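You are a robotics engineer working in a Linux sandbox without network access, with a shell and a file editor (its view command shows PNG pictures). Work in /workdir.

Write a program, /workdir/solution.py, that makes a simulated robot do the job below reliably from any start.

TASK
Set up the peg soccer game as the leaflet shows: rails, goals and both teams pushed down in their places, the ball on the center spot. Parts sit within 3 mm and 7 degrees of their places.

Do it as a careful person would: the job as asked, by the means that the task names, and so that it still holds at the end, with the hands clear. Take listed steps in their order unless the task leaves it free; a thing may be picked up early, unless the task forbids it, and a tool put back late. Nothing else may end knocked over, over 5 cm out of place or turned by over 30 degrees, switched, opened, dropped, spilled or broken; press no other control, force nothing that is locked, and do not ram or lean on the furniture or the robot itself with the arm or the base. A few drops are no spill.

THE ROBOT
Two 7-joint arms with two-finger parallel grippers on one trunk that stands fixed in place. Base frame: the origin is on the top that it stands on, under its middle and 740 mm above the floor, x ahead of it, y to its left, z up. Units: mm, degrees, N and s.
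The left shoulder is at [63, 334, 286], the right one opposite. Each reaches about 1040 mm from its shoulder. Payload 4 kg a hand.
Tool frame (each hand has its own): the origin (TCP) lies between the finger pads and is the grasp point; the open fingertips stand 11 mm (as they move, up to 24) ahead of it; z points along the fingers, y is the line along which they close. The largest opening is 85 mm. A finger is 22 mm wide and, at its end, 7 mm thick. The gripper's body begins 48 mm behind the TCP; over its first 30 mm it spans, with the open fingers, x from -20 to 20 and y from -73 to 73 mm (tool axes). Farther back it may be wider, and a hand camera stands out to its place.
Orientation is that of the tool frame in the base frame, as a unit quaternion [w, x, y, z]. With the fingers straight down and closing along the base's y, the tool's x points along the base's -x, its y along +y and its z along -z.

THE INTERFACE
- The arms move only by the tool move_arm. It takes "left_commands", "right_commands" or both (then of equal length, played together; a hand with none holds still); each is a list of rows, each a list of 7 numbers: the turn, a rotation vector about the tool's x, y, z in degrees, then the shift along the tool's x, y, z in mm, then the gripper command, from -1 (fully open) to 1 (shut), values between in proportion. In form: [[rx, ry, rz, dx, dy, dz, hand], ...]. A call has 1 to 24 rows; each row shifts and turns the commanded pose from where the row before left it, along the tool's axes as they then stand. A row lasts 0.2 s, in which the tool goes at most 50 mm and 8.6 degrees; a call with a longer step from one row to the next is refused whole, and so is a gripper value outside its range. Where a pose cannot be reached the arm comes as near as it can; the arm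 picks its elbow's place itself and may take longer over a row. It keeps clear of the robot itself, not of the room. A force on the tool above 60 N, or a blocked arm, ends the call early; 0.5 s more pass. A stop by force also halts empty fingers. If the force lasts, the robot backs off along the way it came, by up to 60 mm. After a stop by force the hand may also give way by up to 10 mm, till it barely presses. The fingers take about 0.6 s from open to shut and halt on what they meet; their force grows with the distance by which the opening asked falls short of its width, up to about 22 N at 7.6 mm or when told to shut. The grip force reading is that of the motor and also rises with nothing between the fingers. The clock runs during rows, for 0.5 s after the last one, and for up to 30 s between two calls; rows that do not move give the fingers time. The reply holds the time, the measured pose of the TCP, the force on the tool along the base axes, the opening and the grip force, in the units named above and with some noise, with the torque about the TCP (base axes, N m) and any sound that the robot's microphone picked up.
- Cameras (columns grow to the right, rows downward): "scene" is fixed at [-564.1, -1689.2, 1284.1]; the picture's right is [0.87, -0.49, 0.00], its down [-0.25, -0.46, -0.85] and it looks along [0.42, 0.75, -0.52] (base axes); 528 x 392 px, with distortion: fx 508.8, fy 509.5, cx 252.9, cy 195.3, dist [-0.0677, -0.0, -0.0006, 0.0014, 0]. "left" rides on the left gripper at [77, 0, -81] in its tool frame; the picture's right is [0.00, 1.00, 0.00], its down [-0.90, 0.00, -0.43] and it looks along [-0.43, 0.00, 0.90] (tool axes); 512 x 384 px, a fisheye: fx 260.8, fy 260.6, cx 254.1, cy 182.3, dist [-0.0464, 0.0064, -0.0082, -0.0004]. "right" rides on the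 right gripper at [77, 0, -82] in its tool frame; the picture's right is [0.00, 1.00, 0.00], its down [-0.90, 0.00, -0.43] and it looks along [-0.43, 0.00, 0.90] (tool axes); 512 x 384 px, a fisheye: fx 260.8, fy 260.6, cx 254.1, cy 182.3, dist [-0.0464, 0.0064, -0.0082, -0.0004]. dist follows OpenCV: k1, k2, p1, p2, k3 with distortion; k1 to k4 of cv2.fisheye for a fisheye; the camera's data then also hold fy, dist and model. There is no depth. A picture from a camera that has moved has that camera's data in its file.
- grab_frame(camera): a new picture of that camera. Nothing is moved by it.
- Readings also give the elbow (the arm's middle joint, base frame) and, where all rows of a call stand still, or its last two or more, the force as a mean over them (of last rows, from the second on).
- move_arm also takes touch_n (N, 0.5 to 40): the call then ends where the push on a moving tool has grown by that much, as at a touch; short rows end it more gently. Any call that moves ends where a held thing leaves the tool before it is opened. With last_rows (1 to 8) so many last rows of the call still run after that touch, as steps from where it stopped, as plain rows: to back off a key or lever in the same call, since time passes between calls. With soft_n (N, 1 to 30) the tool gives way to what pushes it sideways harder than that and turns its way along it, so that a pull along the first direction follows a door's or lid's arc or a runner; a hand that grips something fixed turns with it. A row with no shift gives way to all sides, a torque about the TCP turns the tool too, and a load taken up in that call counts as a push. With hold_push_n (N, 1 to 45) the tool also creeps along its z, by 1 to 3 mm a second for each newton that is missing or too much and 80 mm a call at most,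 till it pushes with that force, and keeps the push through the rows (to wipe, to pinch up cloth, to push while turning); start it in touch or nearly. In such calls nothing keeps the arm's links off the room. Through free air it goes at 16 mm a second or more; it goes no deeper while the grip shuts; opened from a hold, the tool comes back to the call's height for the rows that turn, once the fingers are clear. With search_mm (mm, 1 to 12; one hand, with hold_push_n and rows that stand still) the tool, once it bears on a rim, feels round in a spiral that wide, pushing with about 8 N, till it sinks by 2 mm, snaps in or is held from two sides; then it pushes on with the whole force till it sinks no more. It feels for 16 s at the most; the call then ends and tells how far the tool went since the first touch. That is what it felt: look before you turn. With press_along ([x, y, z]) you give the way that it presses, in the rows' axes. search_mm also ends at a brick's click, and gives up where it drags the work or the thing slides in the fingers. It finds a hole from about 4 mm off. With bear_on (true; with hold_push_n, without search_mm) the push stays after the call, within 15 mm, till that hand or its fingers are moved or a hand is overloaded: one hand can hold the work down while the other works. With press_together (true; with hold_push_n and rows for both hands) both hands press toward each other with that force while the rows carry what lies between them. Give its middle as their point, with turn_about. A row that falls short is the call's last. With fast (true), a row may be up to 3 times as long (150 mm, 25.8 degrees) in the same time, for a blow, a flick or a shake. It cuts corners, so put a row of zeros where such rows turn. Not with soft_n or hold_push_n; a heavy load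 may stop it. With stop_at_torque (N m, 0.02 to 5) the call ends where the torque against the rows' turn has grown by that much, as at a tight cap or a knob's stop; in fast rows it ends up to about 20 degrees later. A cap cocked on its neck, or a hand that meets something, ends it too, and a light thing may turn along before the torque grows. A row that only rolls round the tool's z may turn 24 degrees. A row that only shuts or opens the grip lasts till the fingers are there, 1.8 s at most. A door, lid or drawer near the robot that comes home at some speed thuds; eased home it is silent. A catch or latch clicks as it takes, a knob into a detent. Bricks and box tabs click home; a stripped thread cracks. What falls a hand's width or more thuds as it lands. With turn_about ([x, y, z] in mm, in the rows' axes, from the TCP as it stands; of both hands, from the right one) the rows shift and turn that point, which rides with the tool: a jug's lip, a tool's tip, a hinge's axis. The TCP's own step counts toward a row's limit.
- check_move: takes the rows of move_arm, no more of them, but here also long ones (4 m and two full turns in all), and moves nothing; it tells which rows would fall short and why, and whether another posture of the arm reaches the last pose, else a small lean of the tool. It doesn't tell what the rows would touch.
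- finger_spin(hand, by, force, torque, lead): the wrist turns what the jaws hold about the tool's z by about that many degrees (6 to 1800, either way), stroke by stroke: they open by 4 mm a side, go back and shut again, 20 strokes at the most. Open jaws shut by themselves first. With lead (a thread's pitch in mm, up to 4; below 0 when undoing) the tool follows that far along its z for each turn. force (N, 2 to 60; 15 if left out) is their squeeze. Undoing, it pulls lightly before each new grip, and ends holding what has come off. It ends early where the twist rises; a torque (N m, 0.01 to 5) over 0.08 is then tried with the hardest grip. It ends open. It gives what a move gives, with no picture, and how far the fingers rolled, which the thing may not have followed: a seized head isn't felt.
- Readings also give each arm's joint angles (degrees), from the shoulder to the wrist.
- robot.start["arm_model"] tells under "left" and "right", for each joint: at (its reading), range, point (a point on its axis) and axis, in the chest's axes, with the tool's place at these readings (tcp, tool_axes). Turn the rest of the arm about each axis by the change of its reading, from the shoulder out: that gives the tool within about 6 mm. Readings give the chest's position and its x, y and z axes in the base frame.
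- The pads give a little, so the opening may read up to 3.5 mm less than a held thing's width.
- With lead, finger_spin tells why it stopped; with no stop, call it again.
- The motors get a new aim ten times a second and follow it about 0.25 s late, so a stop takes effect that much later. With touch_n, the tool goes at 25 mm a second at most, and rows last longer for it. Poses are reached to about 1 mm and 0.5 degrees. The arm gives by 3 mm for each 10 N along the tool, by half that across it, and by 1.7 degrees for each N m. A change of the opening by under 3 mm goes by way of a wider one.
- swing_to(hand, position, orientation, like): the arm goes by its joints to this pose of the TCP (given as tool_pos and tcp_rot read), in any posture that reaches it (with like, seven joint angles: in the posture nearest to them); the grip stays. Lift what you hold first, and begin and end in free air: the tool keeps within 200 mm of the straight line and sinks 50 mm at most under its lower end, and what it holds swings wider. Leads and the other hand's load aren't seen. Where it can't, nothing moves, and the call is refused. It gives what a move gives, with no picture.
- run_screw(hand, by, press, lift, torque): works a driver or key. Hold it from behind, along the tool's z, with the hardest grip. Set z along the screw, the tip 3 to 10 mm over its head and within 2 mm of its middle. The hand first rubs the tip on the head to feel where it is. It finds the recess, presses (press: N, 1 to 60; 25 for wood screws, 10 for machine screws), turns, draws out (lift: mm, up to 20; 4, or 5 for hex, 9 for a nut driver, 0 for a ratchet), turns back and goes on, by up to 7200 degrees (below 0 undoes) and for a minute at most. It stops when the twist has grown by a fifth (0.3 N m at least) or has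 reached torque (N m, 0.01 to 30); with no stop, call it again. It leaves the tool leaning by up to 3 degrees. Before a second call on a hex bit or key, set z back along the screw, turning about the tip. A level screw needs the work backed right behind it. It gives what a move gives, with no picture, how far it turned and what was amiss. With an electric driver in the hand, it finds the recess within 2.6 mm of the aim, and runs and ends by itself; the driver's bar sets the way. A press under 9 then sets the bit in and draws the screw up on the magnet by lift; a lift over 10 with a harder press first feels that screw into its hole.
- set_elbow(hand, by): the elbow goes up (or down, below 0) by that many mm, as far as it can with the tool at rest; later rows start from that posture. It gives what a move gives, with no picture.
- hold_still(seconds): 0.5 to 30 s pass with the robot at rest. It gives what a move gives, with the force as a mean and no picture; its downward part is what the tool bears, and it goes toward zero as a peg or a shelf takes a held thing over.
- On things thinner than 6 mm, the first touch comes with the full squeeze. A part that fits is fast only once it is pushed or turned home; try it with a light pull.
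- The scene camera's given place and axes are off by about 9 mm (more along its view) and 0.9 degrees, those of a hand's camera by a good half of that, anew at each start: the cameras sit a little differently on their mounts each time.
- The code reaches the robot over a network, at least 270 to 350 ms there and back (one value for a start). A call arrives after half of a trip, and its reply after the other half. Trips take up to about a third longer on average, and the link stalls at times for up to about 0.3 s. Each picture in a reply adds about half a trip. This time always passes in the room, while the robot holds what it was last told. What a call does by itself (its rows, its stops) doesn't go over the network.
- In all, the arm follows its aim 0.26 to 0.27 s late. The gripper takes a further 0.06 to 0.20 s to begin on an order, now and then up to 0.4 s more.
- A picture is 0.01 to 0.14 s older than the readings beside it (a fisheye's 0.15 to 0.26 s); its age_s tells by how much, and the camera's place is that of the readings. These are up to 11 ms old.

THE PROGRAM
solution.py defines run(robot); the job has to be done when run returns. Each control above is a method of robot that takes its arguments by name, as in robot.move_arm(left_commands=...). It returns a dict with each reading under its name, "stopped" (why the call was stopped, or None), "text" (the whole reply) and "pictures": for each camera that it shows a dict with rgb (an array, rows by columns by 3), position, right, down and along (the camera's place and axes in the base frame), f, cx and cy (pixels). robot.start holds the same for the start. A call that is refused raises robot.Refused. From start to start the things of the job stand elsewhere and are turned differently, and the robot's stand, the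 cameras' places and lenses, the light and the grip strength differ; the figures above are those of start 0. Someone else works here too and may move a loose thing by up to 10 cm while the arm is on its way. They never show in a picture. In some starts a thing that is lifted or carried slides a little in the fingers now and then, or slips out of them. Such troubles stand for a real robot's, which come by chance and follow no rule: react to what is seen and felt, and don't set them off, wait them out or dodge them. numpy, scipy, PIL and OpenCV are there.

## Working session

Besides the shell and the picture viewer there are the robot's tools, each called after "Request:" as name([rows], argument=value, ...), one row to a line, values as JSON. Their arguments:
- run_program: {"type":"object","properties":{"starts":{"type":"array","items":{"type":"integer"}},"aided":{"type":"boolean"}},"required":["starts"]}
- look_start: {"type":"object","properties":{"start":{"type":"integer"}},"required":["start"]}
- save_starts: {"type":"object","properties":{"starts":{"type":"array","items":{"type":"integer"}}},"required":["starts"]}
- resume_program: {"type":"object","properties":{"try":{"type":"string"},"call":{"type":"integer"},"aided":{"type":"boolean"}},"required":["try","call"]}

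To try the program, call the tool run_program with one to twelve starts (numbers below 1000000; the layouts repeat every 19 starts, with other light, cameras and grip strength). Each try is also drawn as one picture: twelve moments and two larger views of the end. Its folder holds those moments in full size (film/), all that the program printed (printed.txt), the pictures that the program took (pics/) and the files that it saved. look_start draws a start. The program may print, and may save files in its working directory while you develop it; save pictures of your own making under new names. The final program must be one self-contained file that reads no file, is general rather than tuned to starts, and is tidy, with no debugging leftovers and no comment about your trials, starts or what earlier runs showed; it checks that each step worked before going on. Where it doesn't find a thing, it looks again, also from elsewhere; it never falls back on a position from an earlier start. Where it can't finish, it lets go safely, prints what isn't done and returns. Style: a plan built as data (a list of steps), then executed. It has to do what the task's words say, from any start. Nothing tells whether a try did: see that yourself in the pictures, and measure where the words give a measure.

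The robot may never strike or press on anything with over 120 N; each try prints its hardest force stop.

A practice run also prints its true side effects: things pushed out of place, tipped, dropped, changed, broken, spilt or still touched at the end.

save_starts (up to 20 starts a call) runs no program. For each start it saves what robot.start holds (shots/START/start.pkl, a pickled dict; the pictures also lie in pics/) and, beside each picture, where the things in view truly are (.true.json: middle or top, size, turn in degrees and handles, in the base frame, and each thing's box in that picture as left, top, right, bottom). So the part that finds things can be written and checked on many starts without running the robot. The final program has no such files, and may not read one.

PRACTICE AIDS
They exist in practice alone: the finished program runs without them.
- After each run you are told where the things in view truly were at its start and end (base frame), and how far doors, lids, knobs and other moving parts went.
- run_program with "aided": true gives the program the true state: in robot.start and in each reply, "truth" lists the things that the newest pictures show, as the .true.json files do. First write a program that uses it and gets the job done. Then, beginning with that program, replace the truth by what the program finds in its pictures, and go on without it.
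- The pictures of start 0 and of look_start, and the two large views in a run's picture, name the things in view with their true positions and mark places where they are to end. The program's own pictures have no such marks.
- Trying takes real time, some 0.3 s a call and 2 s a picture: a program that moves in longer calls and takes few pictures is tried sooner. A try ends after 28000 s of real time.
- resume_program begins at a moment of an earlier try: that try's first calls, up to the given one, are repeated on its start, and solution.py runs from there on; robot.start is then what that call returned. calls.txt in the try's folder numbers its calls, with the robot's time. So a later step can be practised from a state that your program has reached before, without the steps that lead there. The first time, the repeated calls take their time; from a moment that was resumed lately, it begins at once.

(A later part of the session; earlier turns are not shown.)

```bash
cd /workdir && cat src/c_parts.py src/d_arm.py
```

```text
# ---------------------------------------------------------------- shapes and their outlines

def cuboid(xs, ys, zs):
    return np.array(list(product(xs, ys, zs)), float)


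def turned(profile, x=0.0):
    """Points on a round, upright piece, from pairs of radius and height."""
    return np.array([(x + r * c, r * s, z) for r, z in profile for c, s in circle(28)])


def sphere(radius, height):
    return turned([(radius * np.sin(a), height - radius * np.cos(a)) for a in np.linspace(0.05, 3.09, 15)])


@dataclass(eq=False)
class Shape:
    """Convex pieces (points, colours) for the eye, and blocks for the hands to avoid."""
    pieces: list
    blocks: list

    def __post_init__(self):
        self.points = np.vstack([points for points, _ in self.pieces])
        self.middle = (self.points.min(0) + self.points.max(0)) / 2
        self.size = np.ptp(self.points, axis=0)
        self.colours = sorted({colour for _, colours in self.pieces for colour in colours})

    def outline(self, eye, spacing):
        """Silhouette points, an angle of spacing apart, their tangents, normals and colour flags."""
        axes = swing(UP, unit(self.points - eye).mean(0))[:3, :3]
        hulls, found = [], []
        for piece, _ in self.pieces:
            local = (piece - eye) @ axes
            order = cv2.convexHull((1000 * local[:, :2] / np.maximum(local[:, 2:], 1)).astype(np.float32),
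                                   returnPoints=False)[:, 0]
            corners = piece[np.append(order, order[0])]
            normals = unit(np.cross(corners[:-1] - eye, corners[1:] - eye))
            hulls.append((corners, normals * -np.sign(np.sum(normals @ (piece.mean(0) - eye)))))
        for (corners, normals), (_, colours) in zip(hulls, self.pieces):
            arc = np.append(0, np.cumsum(norm(np.diff(unit(corners - eye), axis=0))))
            steps = np.arange(spacing / 2, arc[-1], spacing)
            side = np.searchsorted(arc, steps) - 1
            points = np.stack([np.interp(steps, arc, corners[:, k]) for k in range(3)], 1)
            probes = unit(points - eye) + 0.004 * normals[side]
            free = np.all([(probes @ other.T).max(1) > 0 for _, other in hulls], 0)
            flags = np.tile([colour in colours for colour in self.colours], (len(points), 1))
            found.append(np.hstack([points, np.cross(unit(points - eye), normals[side]), normals[side], flags])[free])
        return np.hsplit(np.vstack(found), [3, 6, 9])

    def matcher(self, blocks=(), held=False):
        """A function that finds this shape's edges in a view, where the blocks do not hide them."""
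        in_front = {}

        def match(view, pose, reach):
            if view not in in_front:
                in_front[view] = [item for item in blocks
                                  if item.hides(carry(pose, self.middle), view.eye, norm(self.size) / 2 + 15)]
            spacing = max(2.0, self.size.max() / 50) / norm(view.eye - pose[:3, 3])
            points, tangents, outward, flags = self.outline(carry(inverse(pose), view.eye), spacing)
            placed, axes = carry(pose, points), pose[:3, :3].T
            pixels, normals, offsets, colours, seen = profiles(view, placed, tangents @ axes, outward @ axes, reach)
            if held:
                seen = (np.abs(pixels - view.centre) < (200, 160)).all(1)
            seen &= ~hidden(placed, view.eye, in_front[view])
            own = np.max([np.where(flags[:, [k]], colour_score(colours, colour), -1)
                          for k, colour in enumerate(self.colours)], 0)
            inside, outside = np.maximum(beside(own, -1.5), beside(own, -2.5)), beside(own, 2.5)
            strength = norm(beside(colours, 1) - beside(colours, -1))
            preference = np.clip(inside + 0.7, 0.01, 1) * (2 - outside) * np.exp(-0.7 * (offsets / reach) ** 2)
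            where, column, found = peak_offsets(strength, offsets, preference)
            rows = np.arange(len(points))
            found &= seen & (inside[rows, column] > -0.5) & (strength[rows, column] > 11)
            return Matches(view, points[found], (pixels + where[:, None] * normals)[found], normals[found], seen.sum())

        return match


# ---------------------------------------------------------------- the kit

def player_shape(colour):
    return Shape([(turned([(4, 0), (5, 1), (5, 11)]), ["wood"]), (turned([(9, 11), (9, 37), (5.5, 41)]), [colour]),
                  (sphere(7.3, 47), [colour, "wood"])],
                 [rod((0, 0, 5), (0, 0, 12), 5), rod((0, 0, 17), (0, 0, 34), 9.5), rod((0, 0, 46), (0, 0, 47), 7.5)])


def rail_shape(pieces, colours):
    return Shape([(cuboid(xs, (-3, 3), zs), colours) for xs, zs in pieces],
                 [block(xs, (-3, 3), zs) for xs, zs in pieces])


def board_shape(x, y, top):
    return Shape([(cuboid((-x, x), (-y, y), (0, top)), ["wood"])], [block((-x, x), (-y, y), (0, top))])


LONG_RAIL_SHAPE = rail_shape([((-130.5, 130.5), (11, 43)), ((-150, 150), (11, 27)), ((-150, -137.5), (11, 43)),
                              ((137.5, 150), (11, 43)), ((-99, -71), (0, 12)), ((71, 99), (0, 12))], ["wood"])
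END_RAIL_SHAPE = rail_shape([((-81.5, 81.5), (0, 32)), ((-100, 100), (16, 32)), ((-100, -88.5), (0, 32)),
                             ((88.5, 100), (0, 32))], ["wood", "yellow"])
GOAL_SHAPE = Shape([(points, ["plain"]) for points in (
    cuboid((-34, 34), (-5, 5), (60, 72)), turned([(4, 0), (4, 61)], -28), turned([(4, 0), (4, 61)], 28))],
    [block((-34, 34), (-5, 5), (60, 72)), rod((-28, 0, 4), (-28, 0, 60), 4), rod((28, 0, 4), (28, 0, 60), 4)])
BALL_SHAPE = Shape([(sphere(10, 10), ["plain"])], [Block(shift(z=10), (0, 0, 0), 10)])

BOARD_TOP = 16.0
RACK_MARKS = (marks_on(np.linspace(-108, 108, 7), (-56, -30, 0, 30, 56), BOARD_TOP, "wood", 3)
              + marks_on((-132, 132), (-55, -35, -15), BOARD_TOP, "wood", -1)
              + marks_on(np.linspace(-108, 108, 7), (-78, 84), BOARD_TOP, "wood", -1.5))
LONG_RAIL_MARKS = marks_on((-142, -130, 130, 142), (17, 51), 32, "wood", 1)
STAND_MARKS = (marks_on(np.linspace(-140, 140, 9), (-36, 0, 36), BOARD_TOP, "wood", 3)
               + marks_on(np.linspace(-140, 140, 9), (-56, 56), BOARD_TOP, "wood", -2)
               + marks_on((-161, 161), (-30, 0, 30), BOARD_TOP, "wood", -1))
PAD_POINT = (0, 0, 14)


def grip_at(point, depth, tilt, width):
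    """A part's pose in the tool frame when the fingertips reach by depth past this point of it."""
    return inverse(shift(*point) @ turn(y=tilt) @ FINGERS_DOWN @ shift(z=depth - fingertip(width)))


def edge_grips(top, depth, width, places):
    """Pairs of cost and grip, for a flat part taken by its upper edge."""
    return [(abs(tilt) / 10 + abs(along) / 15, grip_at((along, 0, top), depth - abs(tilt) / 8, tilt, width))
            for along in places for tilt in (0, -12, 12, -25)]


def player_grips():
    grips = [(3.0, grip_at((0, 0, 25), 6, tilt, 18)) for tilt in (-90, 90, -75, 75)]
    for tilt in (0, -10, 10, -20, 20, -30, 30, -38, 38, -45, -52, -58):
        cos, sin = np.cos(np.radians(tilt)), abs(np.sin(np.radians(tilt)))
        for cost, depth, lowest in ((0, 14, 16), (0.5, 14, 21), (1, (6.5 - 11 * cos) / max(sin, 0.5), 15.5)):
            grips.append((cost + abs(tilt) / 12, grip_at((0, 0, lowest + depth * cos + 11 * sin), depth, tilt, 18)))
    return grips


def ball_grips():
    return [(abs(tilt) / 10, grip_at((0, 0, 10), 6 - abs(tilt) / 5.5, tilt, 20)) for tilt in (0, -10, 10, -20, 20)]


@dataclass(eq=False)
class Kind:
    """A sort of part. Its frame has z up from the middle of its foot; the fingers close along y.

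    feet: where along x it enters its place; depth: how far; play: how far off (x, y) it still goes in."""
    name: str
    colour: str
    shape: Shape
    width: float
    grips: list
    feet: tuple
    depth: float
    play: tuple

    @property
    def spins(self):
        """The turns that leave the part looking the same."""
        return [turn(z=angle) for angle in range(0, 360, 12 if len(self.feet) == 1 else 180)]

    @property
    def opening(self):
        return self.width + 16


LONG_RAIL = Kind("long rail", "wood", LONG_RAIL_SHAPE, 6, edge_grips(43, 21, 6, (0, -25, 25)), (-85, 85), 11, (1.6, 0.6))
END_RAIL = Kind("end rail", "yellow", END_RAIL_SHAPE, 6, edge_grips(32, 16, 6, (0, -25, 25)), (-85, 85), 32, (1.4, 1.4))
GOAL = Kind("goal", "plain", GOAL_SHAPE, 10, edge_grips(72, 18, 10, (0,)), (-28, 28), 12, (1.0, 1.0))
PLAYERS = {team: Kind(team + " player", team, player_shape(team), 18, player_grips(), (0,), 11, (1.1, 1.1))
           for team in KEEPER_HOLES}
BALL = Kind("ball", "white spot", BALL_SHAPE, 20, ball_grips(), (0,), 1, (3.0, 3.0))
RACK_PLACES = [(END_RAIL, shift(0, -51, 4)), (END_RAIL, shift(0, -17, 4)),
               (LONG_RAIL, shift(0, 17, 5)), (LONG_RAIL, shift(0, 51, 5))]
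GOAL_PLACES = [shift(x, y, 4) for x in (-75, 75) for y in (-24, 24)]


@dataclass(eq=False)
class Board:
    """The pitch, the rack or the team stand."""
    name: str
    shape: Shape
    marks: list
    pose: np.ndarray = None

    def block(self):
        return self.shape.blocks[0].at(self.pose)


@dataclass(eq=False)
class Part:
    """A part where it rests; one that sits in a board moves along with it."""
    kind: Kind
    pose: np.ndarray
    board: Board = None
    placed: bool = False

    @property
    def middle(self):
        return carry(self.pose, self.kind.shape.middle)

    def blocks(self):
        return [item.at(self.pose) for item in self.kind.shape.blocks]

    def beads(self):
        return np.vstack([item.beads(8) for item in self.blocks()])


# ---------------------------------------------------------------- finding things

def views_of(views, point, blocks=(), count=4):
    """The nearest views that show the point."""
    nearest = sorted(views, key=lambda view: norm(view.eye - point))
    showing = (view for view in nearest if view.sees(view.project(point)) and not hidden(point, view.eye, blocks))
    return list(islice(showing, count))


def peaks(values, grid, least, apart=5):
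    values = cv2.GaussianBlur(values.astype(np.float32), (0, 0), 1)
    spots = np.argwhere((values >= ndimage.maximum_filter(values, apart)) & (values > least))
    return [grid[tuple(spot)] for spot in sorted(spots, key=lambda spot: -values[tuple(spot)])]


def floor_under(point, boards):
    """The height of the table or board at this point."""
    tops = [2 * item.half[2] for item in boards if item.distance(np.array([point[0], point[1], 8.0])) < 0]
    return max(tops, default=0.0)


def fit_player(kind, views, spot, boards, blocks):
    """Tries the ways in which a player can rest near the spot."""
    cube = table_grid(spot, 30, 3)[:, :, None] + np.arange(3, 76, 3)[:, None] * UP
    labels, count = ndimage.label(mean_score(views, kind.colour, cube) > 0.5)
    blobs = [cube[labels == k + 1] for k in range(count)] or [spot[None]]
    blob = min(blobs, key=lambda points: norm(points - spot).min() - len(points) ** (1 / 3))
    floor, match = floor_under(blob.mean(0), boards), kind.shape.matcher(blocks)

    def resting(height, tilt=0, yaw=0):
        x, y, _ = np.average(blob, 0, 1 / (1 + (blob[:, 2] - height) ** 4 / 200))
        return flat(x, y, yaw, height) @ turn(y=tilt) @ shift(z=-25)

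    fits = [refine(match, views, resting(z + 25), ON_TABLE) for z in ((floor, floor - 11) if floor else (0,))]
    if max(fit.share for fit in fits) < 0.68:
        for tilt, height, freedom, penalty in ((90, floor + 9, ON_TABLE, 0.02),
                                               (50, floor + 19, (about((0, 0, 27)), (6, 6, 6, 15, 15, 1)), 0.08)):
            starts = [resting(height, tilt, yaw) for yaw in range(0, 360, 30)]
            rough = max((refine(match, views[:3], pose, freedom, (7, 4)) for pose in starts), key=lambda fit: fit.share)
            fits.append(refine(match, views, rough.pose, freedom))
            fits[-1].share -= penalty
    return max(fits, key=lambda fit: fit.share)


def fit_ball(kind, views, spot, boards, blocks):
    """Fits the ball's outline, and counts the fit only as far as all around it is darker."""
    pose = flat(*spot[:2], z=floor_under(spot, boards))
    fit = refine(kind.shape.matcher(blocks), views, pose, (about((0, 0, 10)), (8, 8, 0.5, 1, 1, 1)))
    centre, darker = carry(fit.pose, (0, 0, 10)), []
    for view in views:
        rim = carry(fit.pose, kind.shape.outline(carry(inverse(fit.pose), view.eye), 0.01)[0])
        inside, around = (view.sample(view.white, view.project(centre + k * (rim - centre))) for k in (0.5, 1.45))
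        darker.append(np.mean(around < 0.9 * np.percentile(inside, 75)))
    fit.share *= np.median(darker) ** 2
    return fit


def find_small_parts(views, centre, reach, boards, blocks):
    """The players and balls within reach of the centre, as (support, part), best first."""
    grid = table_grid(centre, reach, 4.0)
    tall = [item for item in blocks if item.half.max() + item.radius > 45 and item not in boards]
    weights = [np.clip(350 / norm(grid - view.eye), 0, 1) ** 3
               * ~hidden(grid + 30 * UP, view.eye, tall) for view in views]
    found = []
    for kind in (*PLAYERS.values(), BALL):
        heights = np.array((10, 27) if kind is BALL else (9, 30, 48))
        layers = np.array([mean_score(views, kind.colour, grid + z * UP, weights) for z in heights])
        for spot in peaks(layers.max(0), grid + heights[layers.argmax(0)][..., None] * UP, -0.1 if kind is BALL else 0.1):
            taken = blocks + [item for _, part in found for item in part.blocks()]
            near = [] if any(item.distance(spot) < 3 for item in taken) else views_of(views, spot + 6 * UP, taken)
            if not near:
                continue
            fit = (fit_ball if kind is BALL else fit_player)(kind, near, spot, boards, taken)
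            part = Part(kind, fit.pose)
            if fit.share > (0.55 if kind is BALL else 0.45) and fit.hits > 20 and all(item.distance(part.middle) > 5 for item in taken):
                found.append((fit.share, part))
    return sorted(found, key=lambda item: -item[0])


# ---------------------------------------------------------------- the leaflet

SHEET = turn(y=-60)
DIAGRAM_ON_SHEET = SHEET @ shift(51.5, -100.3)
DIAGRAM_SCALE = 0.344
LEAFLET_BLOCKS = [block((0, 309), (-211, 211), (-100, 0)).at(SHEET), block((110, 197), (-211, 211), (0, 190))]
WALL_BLOCKS = [block((200, 900), (-2000, 2000), (0, 2000)), block((150, 200), (120, 2000), (330, 450))]


def on_diagram(x, y):
    """Where a point of the pitch is drawn in the view from above, in the leaflet's frame."""
    return carry(DIAGRAM_ON_SHEET, (DIAGRAM_SCALE * x, DIAGRAM_SCALE * y, 0))


def find_leaflet(views, pitch):
    """Finds the leaflet by its view from above; gives the Fit."""
    centre = on_diagram(0, 0) * (1, 1, 0)
    marks = [(*(on_diagram(x, y) - centre).round(1), colour, weight) for x, y, _, colour, weight in PITCH_MARKS]
    pose = search(views, marks, pitch[:2, 3] + (200, -60), 200, range(-20, 21, 4), 3.0)[1] @ shift(*-centre)
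    corners = np.array([on_diagram(x, y) for x, y in product((-100, 100), (-150, 150))])
    diagram = Shape([(corners, ["green"])], [])
    return refine(diagram.matcher(), views_of(views, carry(pose, on_diagram(0, 0)), count=5), pose, ON_TABLE)


def read_line_up(views, leaflet):
    """The holes of each team, goalkeeper first, as the view from above shows them; None if unclear."""
    views = views_of(views, carry(leaflet, on_diagram(0, 0)), count=3)
    dots = np.array([[on_diagram(*(hole + 4 * way)) for way in circle(6)] for hole in np.array(FIELD_HOLES)])
    colours = np.mean([view.sample(view.rgb, view.project(carry(leaflet, dots))) for view in views], (0, 2))
    line_up = {}
    for team, channel in (("red", 0), ("blue", 2)):
        shares = colours[:, channel] / colours.sum(1)
        order = np.argsort(-shares)
        if shares[order[2]] - shares[order[3]] < 0.04:
            return None
        line_up[team] = [KEEPER_HOLES[team]] + [FIELD_HOLES[k] for k in sorted(order[:3])]
    return line_up


# ---------------------------------------------------------------- an arm

ROW_SHIFT, ROW_TURN, ROWS_PER_CALL = 45.0, 8.3, 24
ROLL_LIMIT = 163.0


class Arm:
    """One arm: its readings, its commanded pose (aim), its camera and the part it holds (in the tool frame)."""

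    def __init__(self, robot, name):
        self.robot, self.name = robot, name
        model = robot.start["arm_model"][name]
        self.base = np.array(model["point"][0][:2])
        self.shoulder = np.array([*self.base, robot.start["chest position"][2]])
        self.roll_sign = -np.sign(np.dot(model["axis"][6], model["tool_axes"][2]))
        self.note(robot.start)
        self.aim, self.doubt = self.pose, 2.0
        self.command = -1.0
        self.gains = white_balance(robot.start["pictures"][name]["rgb"])
        self.mount = CAMERA_MOUNT
        self.held = None

    def note(self, reply):
        w, x, y, z = reply[self.name + "_tcp_rot"]
        self.pose = frame(reply[self.name + "_tool_pos"], Rotation.from_quat([x, y, z, w]).as_matrix())
        self.opening = reply[self.name + "_gripper_width"]
        self.force = np.array(reply.get(self.name + "_mean force", reply[self.name + "_force"]))
        self.torque = np.array(reply[self.name + "_ft_torque"])
        self.joints = np.array(reply[self.name + "_joint angles"])
        self.elbow = np.array(reply[self.name + "_elbow"])

    def blocks(self):
        """The room that the arm takes, as the other arm has to see it."""
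        wrist = carry(self.pose, (0, 0, -HAND_LENGTH))
        return [rod(self.shoulder, self.elbow, 55), rod(self.elbow, wrist, 50),
                rod(wrist, carry(self.pose, (0, 0, -90)), 50),
                block((-45, 90), (-60, 60), (-170, -60), 10).at(self.pose),
                *(item.at(self.pose) for item in finger_blocks(self.opening) + (self.held.blocks() if self.held else []))]

    def beads(self):
        beads = hand_beads(round(self.opening))
        return np.vstack([beads, self.held.beads()]) if self.held else beads

    def wrist_of(self, poses):
        return poses[..., :3, 3] - HAND_LENGTH * poses[..., :3, 2] - self.shoulder

    def roll_of(self, poses):
        """The hand's roll from the middle of the last joint's range."""
        across, along = poses[..., :3, 0], poses[..., :3, 2]
        upright = across[..., :2] + along[..., :2] * across[..., 2:] / (1.001 - along[..., 2:])
        return wrap(bearing(upright) - bearing(self.wrist_of(poses)))

    def strain(self, poses):
        """0 for an easy pose, rising to 1 at the edge of the arm's reach; more beyond it."""
        poses = np.asarray(poses)
        wrist = self.wrist_of(poses)
        length, out = norm(wrist), norm(wrist[:, :2])
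        cosine = (FOREARM ** 2 + length ** 2 - UPPER_ARM ** 2) / (2 * FOREARM * length)
        slope = np.arctan2(wrist[:, 2], out) - np.arccos(np.clip(cosine, -1, 1))
        forearm = np.c_[unit(wrist[:, :2]) * np.cos(slope)[:, None], np.sin(slope)]
        bend = angle_between(forearm, poses[:, :3, 2])
        roll = np.abs(self.roll_of(poses))
        return np.max([np.zeros(len(poses)), (length - 620) / 95, (330 - length) / 72, (260 - out) / 80,
                       (bend - 90) / 20, (roll - ROLL_LIMIT + 35) / 35], 0)

    def rows_through(self, poses, shift_per_row=np.inf, turn_per_row=np.inf):
        path = [self.aim]
        for goal in poses:
            start, step = path[-1], inverse(path[-1]) @ goal
            count = int(max(norm(step[:3, 3]) / shift_per_row, norm(turn_of(step)) / turn_per_row)) + 1
            path += [blend(start, goal, (k + 1) / count) for k in range(count)]
        steps = [inverse(a) @ b for a, b in zip(path, path[1:])]
        return path, [[*map(float, turn_of(s)), *map(float, s[:3, 3]), self.command] for s in steps]

    def can_follow(self, poses):
        if len(poses) > ROWS_PER_CALL:
            poses = [poses[k] for k in np.linspace(0, len(poses) - 4, ROWS_PER_CALL - 3).round().astype(int)] + poses[-3:]
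        try:
            reply = self.robot.check_move(**{self.name + "_commands": self.rows_through(poses)[1]})
        except self.robot.Refused:
            return False
        return "fall short" not in reply["text"]

    def move(self, poses, pace=ROW_SHIFT, rest=0, touch=None):
        """Goes through the poses. Gives the reason if the robot stopped early, else None."""
        path, rows = self.rows_through(poses, pace, min(ROW_TURN, 1 + pace / 2))
        path += path[-1:] * rest
        rows += [[0.0] * 6 + [self.command]] * rest
        options = {} if touch is None else {"touch_n": float(touch)}
        size = int(np.ceil(len(rows) / np.ceil(len(rows) / ROWS_PER_CALL)))
        for first in range(0, len(rows), size):
            reply = self.robot.move_arm(**{self.name + "_commands": rows[first:first + size]}, **options)
            self.note(reply)
            stopped = self.track_aim(path[first:first + size + 1], reply)
            if self.held and self.opening < self.held.kind.width - 4.5:
                self.held = None
                raise Dropped(f"the part slipped out of the {self.name} hand")
            if stopped:
                return stopped
        return None

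    def track_aim(self, path, reply):
        """Keeps the estimate of the commanded pose, about which the real one wanders a little."""
        if reply["stopped"] and "row's line" in reply["stopped"]:
            fine = [blend(a, b, share) for a, b in zip(path, path[1:]) for share in np.linspace(0, 1, 11)]
            self.aim = min(fine, key=lambda pose: norm(pose[:3, 3] - self.pose[:3, 3]))
            return reply["stopped"]
        error = inverse(path[-1]) @ self.pose
        if reply["stopped"] or norm(error[:3, 3]) > 12 or norm(turn_of(error)) > 3:
            self.aim, self.doubt = self.pose, 1.0
            return reply["stopped"] or "the arm fell short"
        self.aim = path[-1]
        if norm(self.force) < 2.5 and not np.allclose(path[0], path[-1]):
            noise = 0.6 if norm(path[-1][:3, 3] - path[max(len(path) - 6, 0)][:3, 3]) < 25 else 4.0
            gain = self.doubt / (self.doubt + noise)
            self.aim, self.doubt = blend(self.aim, self.pose, gain), self.doubt * (1 - gain) + 0.02
        return None

    def go(self, poses, pace=ROW_SHIFT, rest=0, touch=None):
        stopped = self.move(poses, pace, rest, touch)
        if stopped:
            raise Trouble(f"the {self.name} arm did not arrive: {stopped}")

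    def set_opening(self, opening):
        self.command = float(np.clip(1 - 2 * opening / FULL_OPENING, -1, 1))

    def fingers(self, opening):
        self.set_opening(opening)
        self.move([self.aim], rest=1)

    def lift(self, height, pace=15.0):
        self.go([shift(z=height) @ self.aim], pace, rest=2)

    def picture(self):
        picture = self.robot.grab_frame(camera=self.name)["pictures"][self.name]
        return View(picture, self.gains, self.pose, self.mount, self.opening, self.name)

    def crossing(self, start, goal, height, bow):
        """Poses from start to goal that pass at the given height, with the wrist circling the base.

        bow pulls the middle of the way toward the base (or pushes it out), in mm."""
        heading, lean = zip(heading_and_lean(start), heading_and_lean(goal))
        wrist = self.wrist_of(np.array([start, goal]))
        out, around = norm(wrist[:, :2]), bearing(wrist)
        by_joints = self.roll_sign * (self.joints[6] + self.joints[4] * np.cos(np.radians(self.joints[5])))
        roll = by_joints + wrap(heading[0] - around[0] - by_joints), wrap(heading[1] - around[1])
        levels = max(height, start[2, 3]), max(height, goal[2, 3])
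        length = max(np.hypot(out[1] - out[0], out.max() * np.radians(around[1] - around[0])), 2 * abs(bow))
        twist = np.hypot(roll[1] - roll[0] + around[1] - around[0], norm(lean[1] - lean[0]))
        count = int(max(np.hypot(length, levels[1] - levels[0]) / (ROW_SHIFT - 8), twist / (ROW_TURN - 0.5))) + 1
        poses = []
        for share in np.linspace(0, 1, count + 1):
            def between(pair):
                return pair[0] + share * (pair[1] - pair[0])

            pose = hand_pose((0, 0, 0), between(around) + between(roll), between(lean))
            radius = between(out) - bow * np.sin(np.pi * share)
            pose[:3, 3] = self.shoulder + carry(turn(z=between(around)), (radius, 0, 0)) + HAND_LENGTH * pose[:3, 2]
            pose[2, 3] = between(levels)
            poses.append(pose)
        return poses + [goal]
```

```bash
cd /workdir && cat src/e_room.py src/f_cell.py
```

```text
# ---------------------------------------------------------------- what is known about the table

TABLE = block((-2000, 2000), (-2000, 2000), (-99, 0))
UNSEEN_LEAFLET = [block((0, 330), (-290, 290), (-200, 0)).at(shift(-30) @ SHEET)]
OTHER_KIT = [block((-350, 500), (88, 2000), (0, 90)), block((-350, 500), (220, 2000), (0, 275))]


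class Room:
    """The boards, the leaflet and the parts, as last seen."""

    def __init__(self, bases):
        self.fixtures = MAST + [rod((*base, 0), (*base, 290), 48) for base in bases]
        self.pitch = Board("pitch", board_shape(100, 150, PITCH_TOP), PITCH_MARKS)
        self.rack = Board("rack", board_shape(120, 66, BOARD_TOP), RACK_MARKS)
        self.stand = Board("team stand", board_shape(150, 45, BOARD_TOP), STAND_MARKS)
        self.leaflet = None
        self.parts = []

    def boards(self):
        return [board.block() for board in (self.pitch, self.rack, self.stand) if board.pose is not None]

    def blocks(self, without=()):
        """Everything that stands on the table, with wide margins for what has not been seen yet."""
        blocks = self.fixtures + self.boards()
        blocks += [item for part in self.parts if part not in without for item in part.blocks()]
        if self.pitch.pose is None:
            return blocks + [block((0, 2000), (-2000, 2000), (0, 280))]
        pitch = frame(self.pitch.pose[:3, 3])
        leaflet = pitch @ shift(165) if self.leaflet is None else self.leaflet
        blocks += [item.at(leaflet) for item in (UNSEEN_LEAFLET if self.leaflet is None else LEAFLET_BLOCKS) + WALL_BLOCKS]
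        rack = pitch @ shift(y=250) if self.rack.pose is None else frame(self.rack.pose[:3, 3])
        return blocks + [item.at(rack) for item in OTHER_KIT]

    def loose(self, kind):
        return [part for part in self.parts if part.kind is kind and not part.placed]

    def move_board(self, board, pose):
        for part in self.parts:
            if part.board is board:
                part.pose = pose @ inverse(board.pose) @ part.pose
        board.pose = pose

    def fit_board(self, board, views, start=None, blocks=()):
        """Fits the board's pose to the views; tells whether that worked."""
        start = board.pose if start is None else start
        inside = [part for part in self.parts if part.board is board]
        if board is self.pitch:
            blocks = [*blocks, *(item for part in self.parts for item in part.blocks())]
            match = partial(match_pitch, blocks=blocks)
        else:
            pieces = [(carry(inverse(board.pose) @ part.pose, points), colours)
                      for part in inside for points, colours in part.kind.shape.pieces]
            others = [item for part in self.parts if part not in inside for item in part.blocks()]
            match = Shape(board.shape.pieces + pieces, []).matcher([*blocks, *others])
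        fit = refine(match, views, start, ON_TABLE)
        trace("board", board.name, fit.pose[:2, 3], bearing(fit.pose[:3, 0]), fit.share, fit.hits)
        if fit.share < 0.45 or fit.hits < 40:
            return False
        self.move_board(board, fit.pose)
        return True

    def search_board(self, board, views):
        """Looks for a board that has been moved."""
        yaw = bearing(board.pose[:3, 0])
        pose = search(views, board.marks, board.pose[:2, 3], 140, yaw + np.arange(-45, 46, 3), 3.0)[1]
        return self.fit_board(board, views, pose)

    def find_rack(self, views):
        self.parts = [part for part in self.parts if part.board is not self.rack]
        score, self.rack.pose = search(views, RACK_MARKS + LONG_RAIL_MARKS, self.pitch.pose[:2, 3], 420, range(0, 360, 4))
        self.parts += [Part(kind, self.rack.pose @ place, self.rack) for kind, place in RACK_PLACES]
        return score > 0.5 and self.fit_board(self.rack, views_of(views, self.rack.pose[:3, 3]))

    def find_stand(self, views):
        self.parts = [part for part in self.parts if part.board is not self.stand]
        score, self.stand.pose = search(views, STAND_MARKS, self.pitch.pose[:2, 3], 420, range(0, 180, 4))
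        if score < 0.5 or not self.fit_board(self.stand, views_of(views, self.stand.pose[:3, 3])):
            return False
        for place in GOAL_PLACES:
            goal = Part(GOAL, self.stand.pose @ place, self.stand)
            fit = refine(GOAL_SHAPE.matcher(self.boards()), views_of(views, goal.middle), goal.pose,
                         (sliding, (1, 1, 1)), (3, 2.5))
            if fit.share > 0.42:
                self.parts.append(goal)
        return len(self.loose(GOAL)) == 2

    def find_small_parts(self, views, centre, reach):
        """Replaces what is known of the loose players and the ball near the centre by what the views show."""
        self.parts = [part for part in self.parts if part.placed or len(part.kind.feet) > 1
                      or np.abs(part.middle[:2] - centre[:2]).max() > reach - 10 or not views_of(views, part.middle)]
        for share, part in find_small_parts(views, centre, reach, self.boards(), self.blocks()):
            trace("found", part.kind.name, part.middle, angle_between(part.pose[:3, 2], UP), share)
            self.parts.append(part)

    def free_spots(self):
        """Upright poses on the table round the pitch, well away from everything."""
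        spots = [self.pitch.pose @ shift(x, y) for x in range(-230, 231, 46) for y in range(-350, 141, 49)]
        blocks = self.blocks()
        room = [min(item.distance(spot[:3, 3] + 12 * UP) for item in blocks) for spot in spots]
        return [spots[k] for k in np.argsort(room)[::-1] if room[k] > 35]


# ---------------------------------------------------------------- moving about and looking

LOW_THINGS = block((-2000, 2000), (-2000, 2000), (0, 58))
SURVEY_SPOTS = [(0, 255), (-210, 60), (-200, -240), (-20, -300), (190, -310)]
FURTHER_SPOTS = [(120, 0), (-130, -120), (130, -190), (-150, 190), (280, -280), (-130, -340), (-270, -130), (170, 240)]


class Cell:
    """Both arms in the room."""

    def __init__(self, robot):
        self.robot = robot
        self.arms = [Arm(robot, "left"), Arm(robot, "right")]
        self.room = Room([arm.base for arm in self.arms])
        self.active = None

    def other(self, arm):
        return self.arms[1 - self.arms.index(arm)]

    def obstacles(self, arm, without=()):
        """What the arm has to avoid once the other one has made way, which it does unless it holds a part."""
        other = self.other(arm)
        busy = other.blocks() if other.held else [rod(other.shoulder, other.shoulder + 450 * UP, 60)]
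        return [TABLE] + self.room.blocks(without) + busy

    def travel(self, arm, goal, rest=3, then=()):
        """Takes the hand to the goal by the lowest clear way, if it can go on from there through then."""
        other = self.other(arm)
        if self.active is not arm and not other.held:
            self.active = other
            self.park(other)
        self.active = arm
        blocks, beads = [TABLE] + self.room.blocks() + other.blocks(), arm.beads()
        needed = min(10.0, gaps([arm.aim, goal], beads, blocks).min() - 2)
        ways = product((100, 125, 150, 190, 250, 335, 390), (0, 50, 110, -60))
        for height, bow in sorted(ways, key=lambda way: max(way[0], min(arm.aim[2, 3], goal[2, 3])) + abs(way[1])):
            poses = arm.crossing(arm.aim, goal, height, bow)
            dense = np.array(arm.rows_through(poses, 20)[0])
            if (arm.strain(dense).max() < max(1.15, arm.strain([arm.aim])[0] + 0.05)
                    and gaps(poses[:-1], beads, blocks + [LOW_THINGS]).min() >= needed + 6
                    and gaps(dense, beads, blocks).min() >= needed):
                if arm.can_follow([*poses, *then]):
                    return arm.go(poses, rest=rest)
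                if not arm.can_follow([*arm.crossing(arm.aim, goal, 335, 0), *then]):
                    break
        raise NoWay(f"the {arm.name} hand finds no clear way")

    def park(self, arm):
        heading = np.sign(arm.base[1]) * 58
        spot = carry(flat(*arm.base, heading), (370, 0, 335))
        if norm(arm.aim[:3, 3] - spot) > 30:
            self.travel(arm, hand_pose(spot, heading + np.clip(arm.roll_of(arm.aim), -90, 90)), rest=0)

    def first_reachable(self, choices, purpose):
        """Goes to the cheapest choice (cost, arm, pose, further poses, ...) that can be reached; gives it."""
        tried = []
        for choice in sorted(choices, key=lambda choice: choice[0]):
            _, arm, pose, then = choice[:4]
            if any(arm is a and norm(turn_of(inverse(p) @ pose)) < 18 for a, p in tried):
                continue
            try:
                self.travel(arm, pose, then=then)
                return choice
            except NoWay:
                trace("no way", arm.name, pose[:3, 3], heading_and_lean(pose))
                tried.append((arm, pose))
                if len(tried) == 12:
                    break
        raise NoWay(f"no hand can get there {purpose}")

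    def effort(self, arm, poses):
        """A cost for taking the arm to each pose; infinite where it cannot be held."""
        strain = arm.strain(poses)
        rolling = np.abs(arm.roll_of(poses) - arm.roll_of(arm.aim)) / 300
        return np.where((strain < 1) & (poses[:, 2, 2] < -0.45), 2 * strain ** 2 + rolling, np.inf)

    def look(self, point, distance, heading=None, tilt=0.0, arms=None):
        """Takes a picture of the point, as nearly from the given side and as steeply as the arms can."""
        poses, costs = [], []
        for turned, tilted, scale in product(range(0, 360, 15), (0, -15, 15, 30), (1, 1.3, 1.7)):
            pose = hand_pose((0, 0, 0), turned + (heading or 0)) @ turn(y=-tilt - tilted)
            pose[:3, 3] = point - carry(pose @ CAMERA_MOUNT, distance * scale * unit((0, -0.16, 1)))
            poses.append(pose)
            costs.append(abs(tilted) / 20 + 3 * (scale - 1) + (heading is not None) * abs(wrap(turned)) / 35)
        poses, choices = np.array(poses), []
        for arm in arms or [arm for arm in self.arms if not arm.held]:
            total = costs + self.effort(arm, poses) + (arm is not self.active) * 1.0
            able = np.isfinite(total)
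            clear = gaps(poses[able], arm.beads(), self.obstacles(arm) + [LOW_THINGS]) > 20
            choices += [(cost, arm, pose, ()) for cost, pose in zip(total[able][clear], poses[able][clear])]
        return self.first_reachable(choices, "to look")[1].picture()

    def look_round(self, point, distance, count=2):
        """Pictures of the point from different sides."""
        views = [self.look(point, distance)]
        for k in range(1, count):
            views.append(self.look(point, distance, bearing(views[0].eye - point) + (100, -100, 180)[k - 1]))
        return views

    def find_pitch(self):
        """Finds the pitch roughly, in the first pictures or else in further ones."""
        pictures = self.robot.start["pictures"]
        views = [View(pictures["scene"], white_balance(pictures["scene"]["rgb"]))]
        views += [View(pictures[arm.name], arm.gains, arm.pose) for arm in self.arms]
        for arm in self.arms:
            arm.go([shift(z=max(0, 335 - arm.aim[2, 3])) @ arm.aim])
        for y in (0, -350, 350, None):
            score, pose = search(views, PITCH_MARKS, (400, 0), 600, range(0, 360, 10), 8.0)
            if score > 0.2:
                self.room.pitch.pose = pose
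                return
            if y is not None:
                views = [self.look(np.array([340, y, 0]), 450, 180)]
        raise Trouble("the pitch is not to be found")

    def calibrate(self, arm):
        """Finds where the arm's camera sits, and with it where the pitch is; gives the views."""
        pitch = self.room.pitch
        views = [self.look(carry(pitch.pose, (20, 0, 0)), 390, 180, 0, [arm])]
        score, pose = search(views, PITCH_MARKS, pitch.pose[:2, 3], 150, range(0, 360, 3), 3.0)
        if score < 0.6:
            raise Trouble(f"the {arm.name} camera does not show the pitch")
        arm.mount, pitch.pose, _ = calibrate(views, arm.mount, pose)
        centre = carry(pitch.pose, (0, 0, PITCH_TOP))
        around, side = bearing(centre[:2] - arm.base), np.sign(arm.roll_of(arm.aim))
        for roll, tilt in ((120, 22), (20, -12), (-70, 15), (-130, -8)):
            views.append(self.look(centre, 230, around + side * roll, tilt, [arm]))
            arm.mount, pitch.pose, share = calibrate(views, arm.mount, pitch.pose)
        trace("calibrated", arm.name, pitch.pose[:2, 3], bearing(pitch.pose[:3, 0]), share)
        if share < 0.6:
            raise Trouble(f"the {arm.name} camera's views of the pitch do not agree")
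        return views

    def read_leaflet(self, views):
        for distance, heading in ((210, 180), (170, 150), (260, 210)):
            fit = find_leaflet(views, self.room.pitch.pose)
            trace("leaflet", fit.pose[:2, 3], bearing(fit.pose[:3, 0]), fit.share)
            found = fit.share > 0.5
            self.room.leaflet = fit.pose if found else None
            point = carry(fit.pose, on_diagram(0, 0)) if found else self.room.pitch.pose[:3, 3] + (190, 0, 40)
            views.append(self.look(point, distance if found else distance + 120, heading))
            line_up = found and read_line_up(views[-1:], fit.pose)
            if line_up:
                return line_up
        raise Trouble("the leaflet cannot be read")

    def missing(self):
        """The kinds of small parts of which not all have been found."""
        counts = {PLAYERS["red"]: 4, PLAYERS["blue"]: 4, BALL: 1}
        return [kind for kind, count in counts.items() if sum(part.kind is kind for part in self.room.parts) < count]

    def look_at_spots(self, spots, distance):
        views = []
        for spot in spots:
            try:
                views.append(self.look(carry(self.room.pitch.pose, (*spot, 0)), distance))
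            except NoWay:
                continue
        return views

    def survey(self):
        """Finds everything; gives the line-up that the leaflet shows."""
        room = self.room
        self.find_pitch()
        far, near = sorted(self.arms, key=lambda arm: -norm(arm.aim[:2, 3] - room.pitch.pose[:2, 3]))
        views = persist(self.calibrate, near) + persist(self.calibrate, far)
        line_up = self.read_leaflet(views)
        for spots, distance in ((SURVEY_SPOTS, 300), (FURTHER_SPOTS, 240)):
            views += self.look_at_spots(spots, distance)
            boards = room.find_rack(views) & room.find_stand(views)
            room.find_small_parts(views, carry(room.pitch.pose, (0, -80, 0)), 420)
            if boards and not self.missing():
                break
        if not boards:
            raise Trouble("the rails and goals are not to be found")
        return line_up

    def find_again(self, point, reach=150):
        """Looks afresh at the small parts round a point."""
        point = np.array([point[0], point[1], 10.0])
        self.room.find_small_parts(self.look_round(point, 1.4 * reach + 60), point, reach)

    def find_all_again(self):
        views = self.look_at_spots([(0, 0)] + SURVEY_SPOTS + FURTHER_SPOTS, 280)
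        self.room.find_small_parts(views, carry(self.room.pitch.pose, (0, -80, 0)), 440)

    def check_board(self, board, view, blocks=()):
        """Brings a board's pose up to date; looks from further off if it is no longer where it was."""
        before = board.pose
        if self.room.fit_board(board, [view], blocks=blocks) or self.room.search_board(board, [view]):
            return norm(board.pose[:2, 3] - before[:2, 3]) < 6
        if not self.room.search_board(board, self.look_round(board.pose[:3, 3], 330)):
            raise Trouble(f"the {board.name} is not to be found")
        return False


def persist(action, *arguments, tries=2):
    """Does something, and again if it did not work."""
    for left in reversed(range(tries)):
        try:
            return action(*arguments)
        except Trouble as trouble:
            trace("trouble:", trouble)
            if not left:
                raise
```

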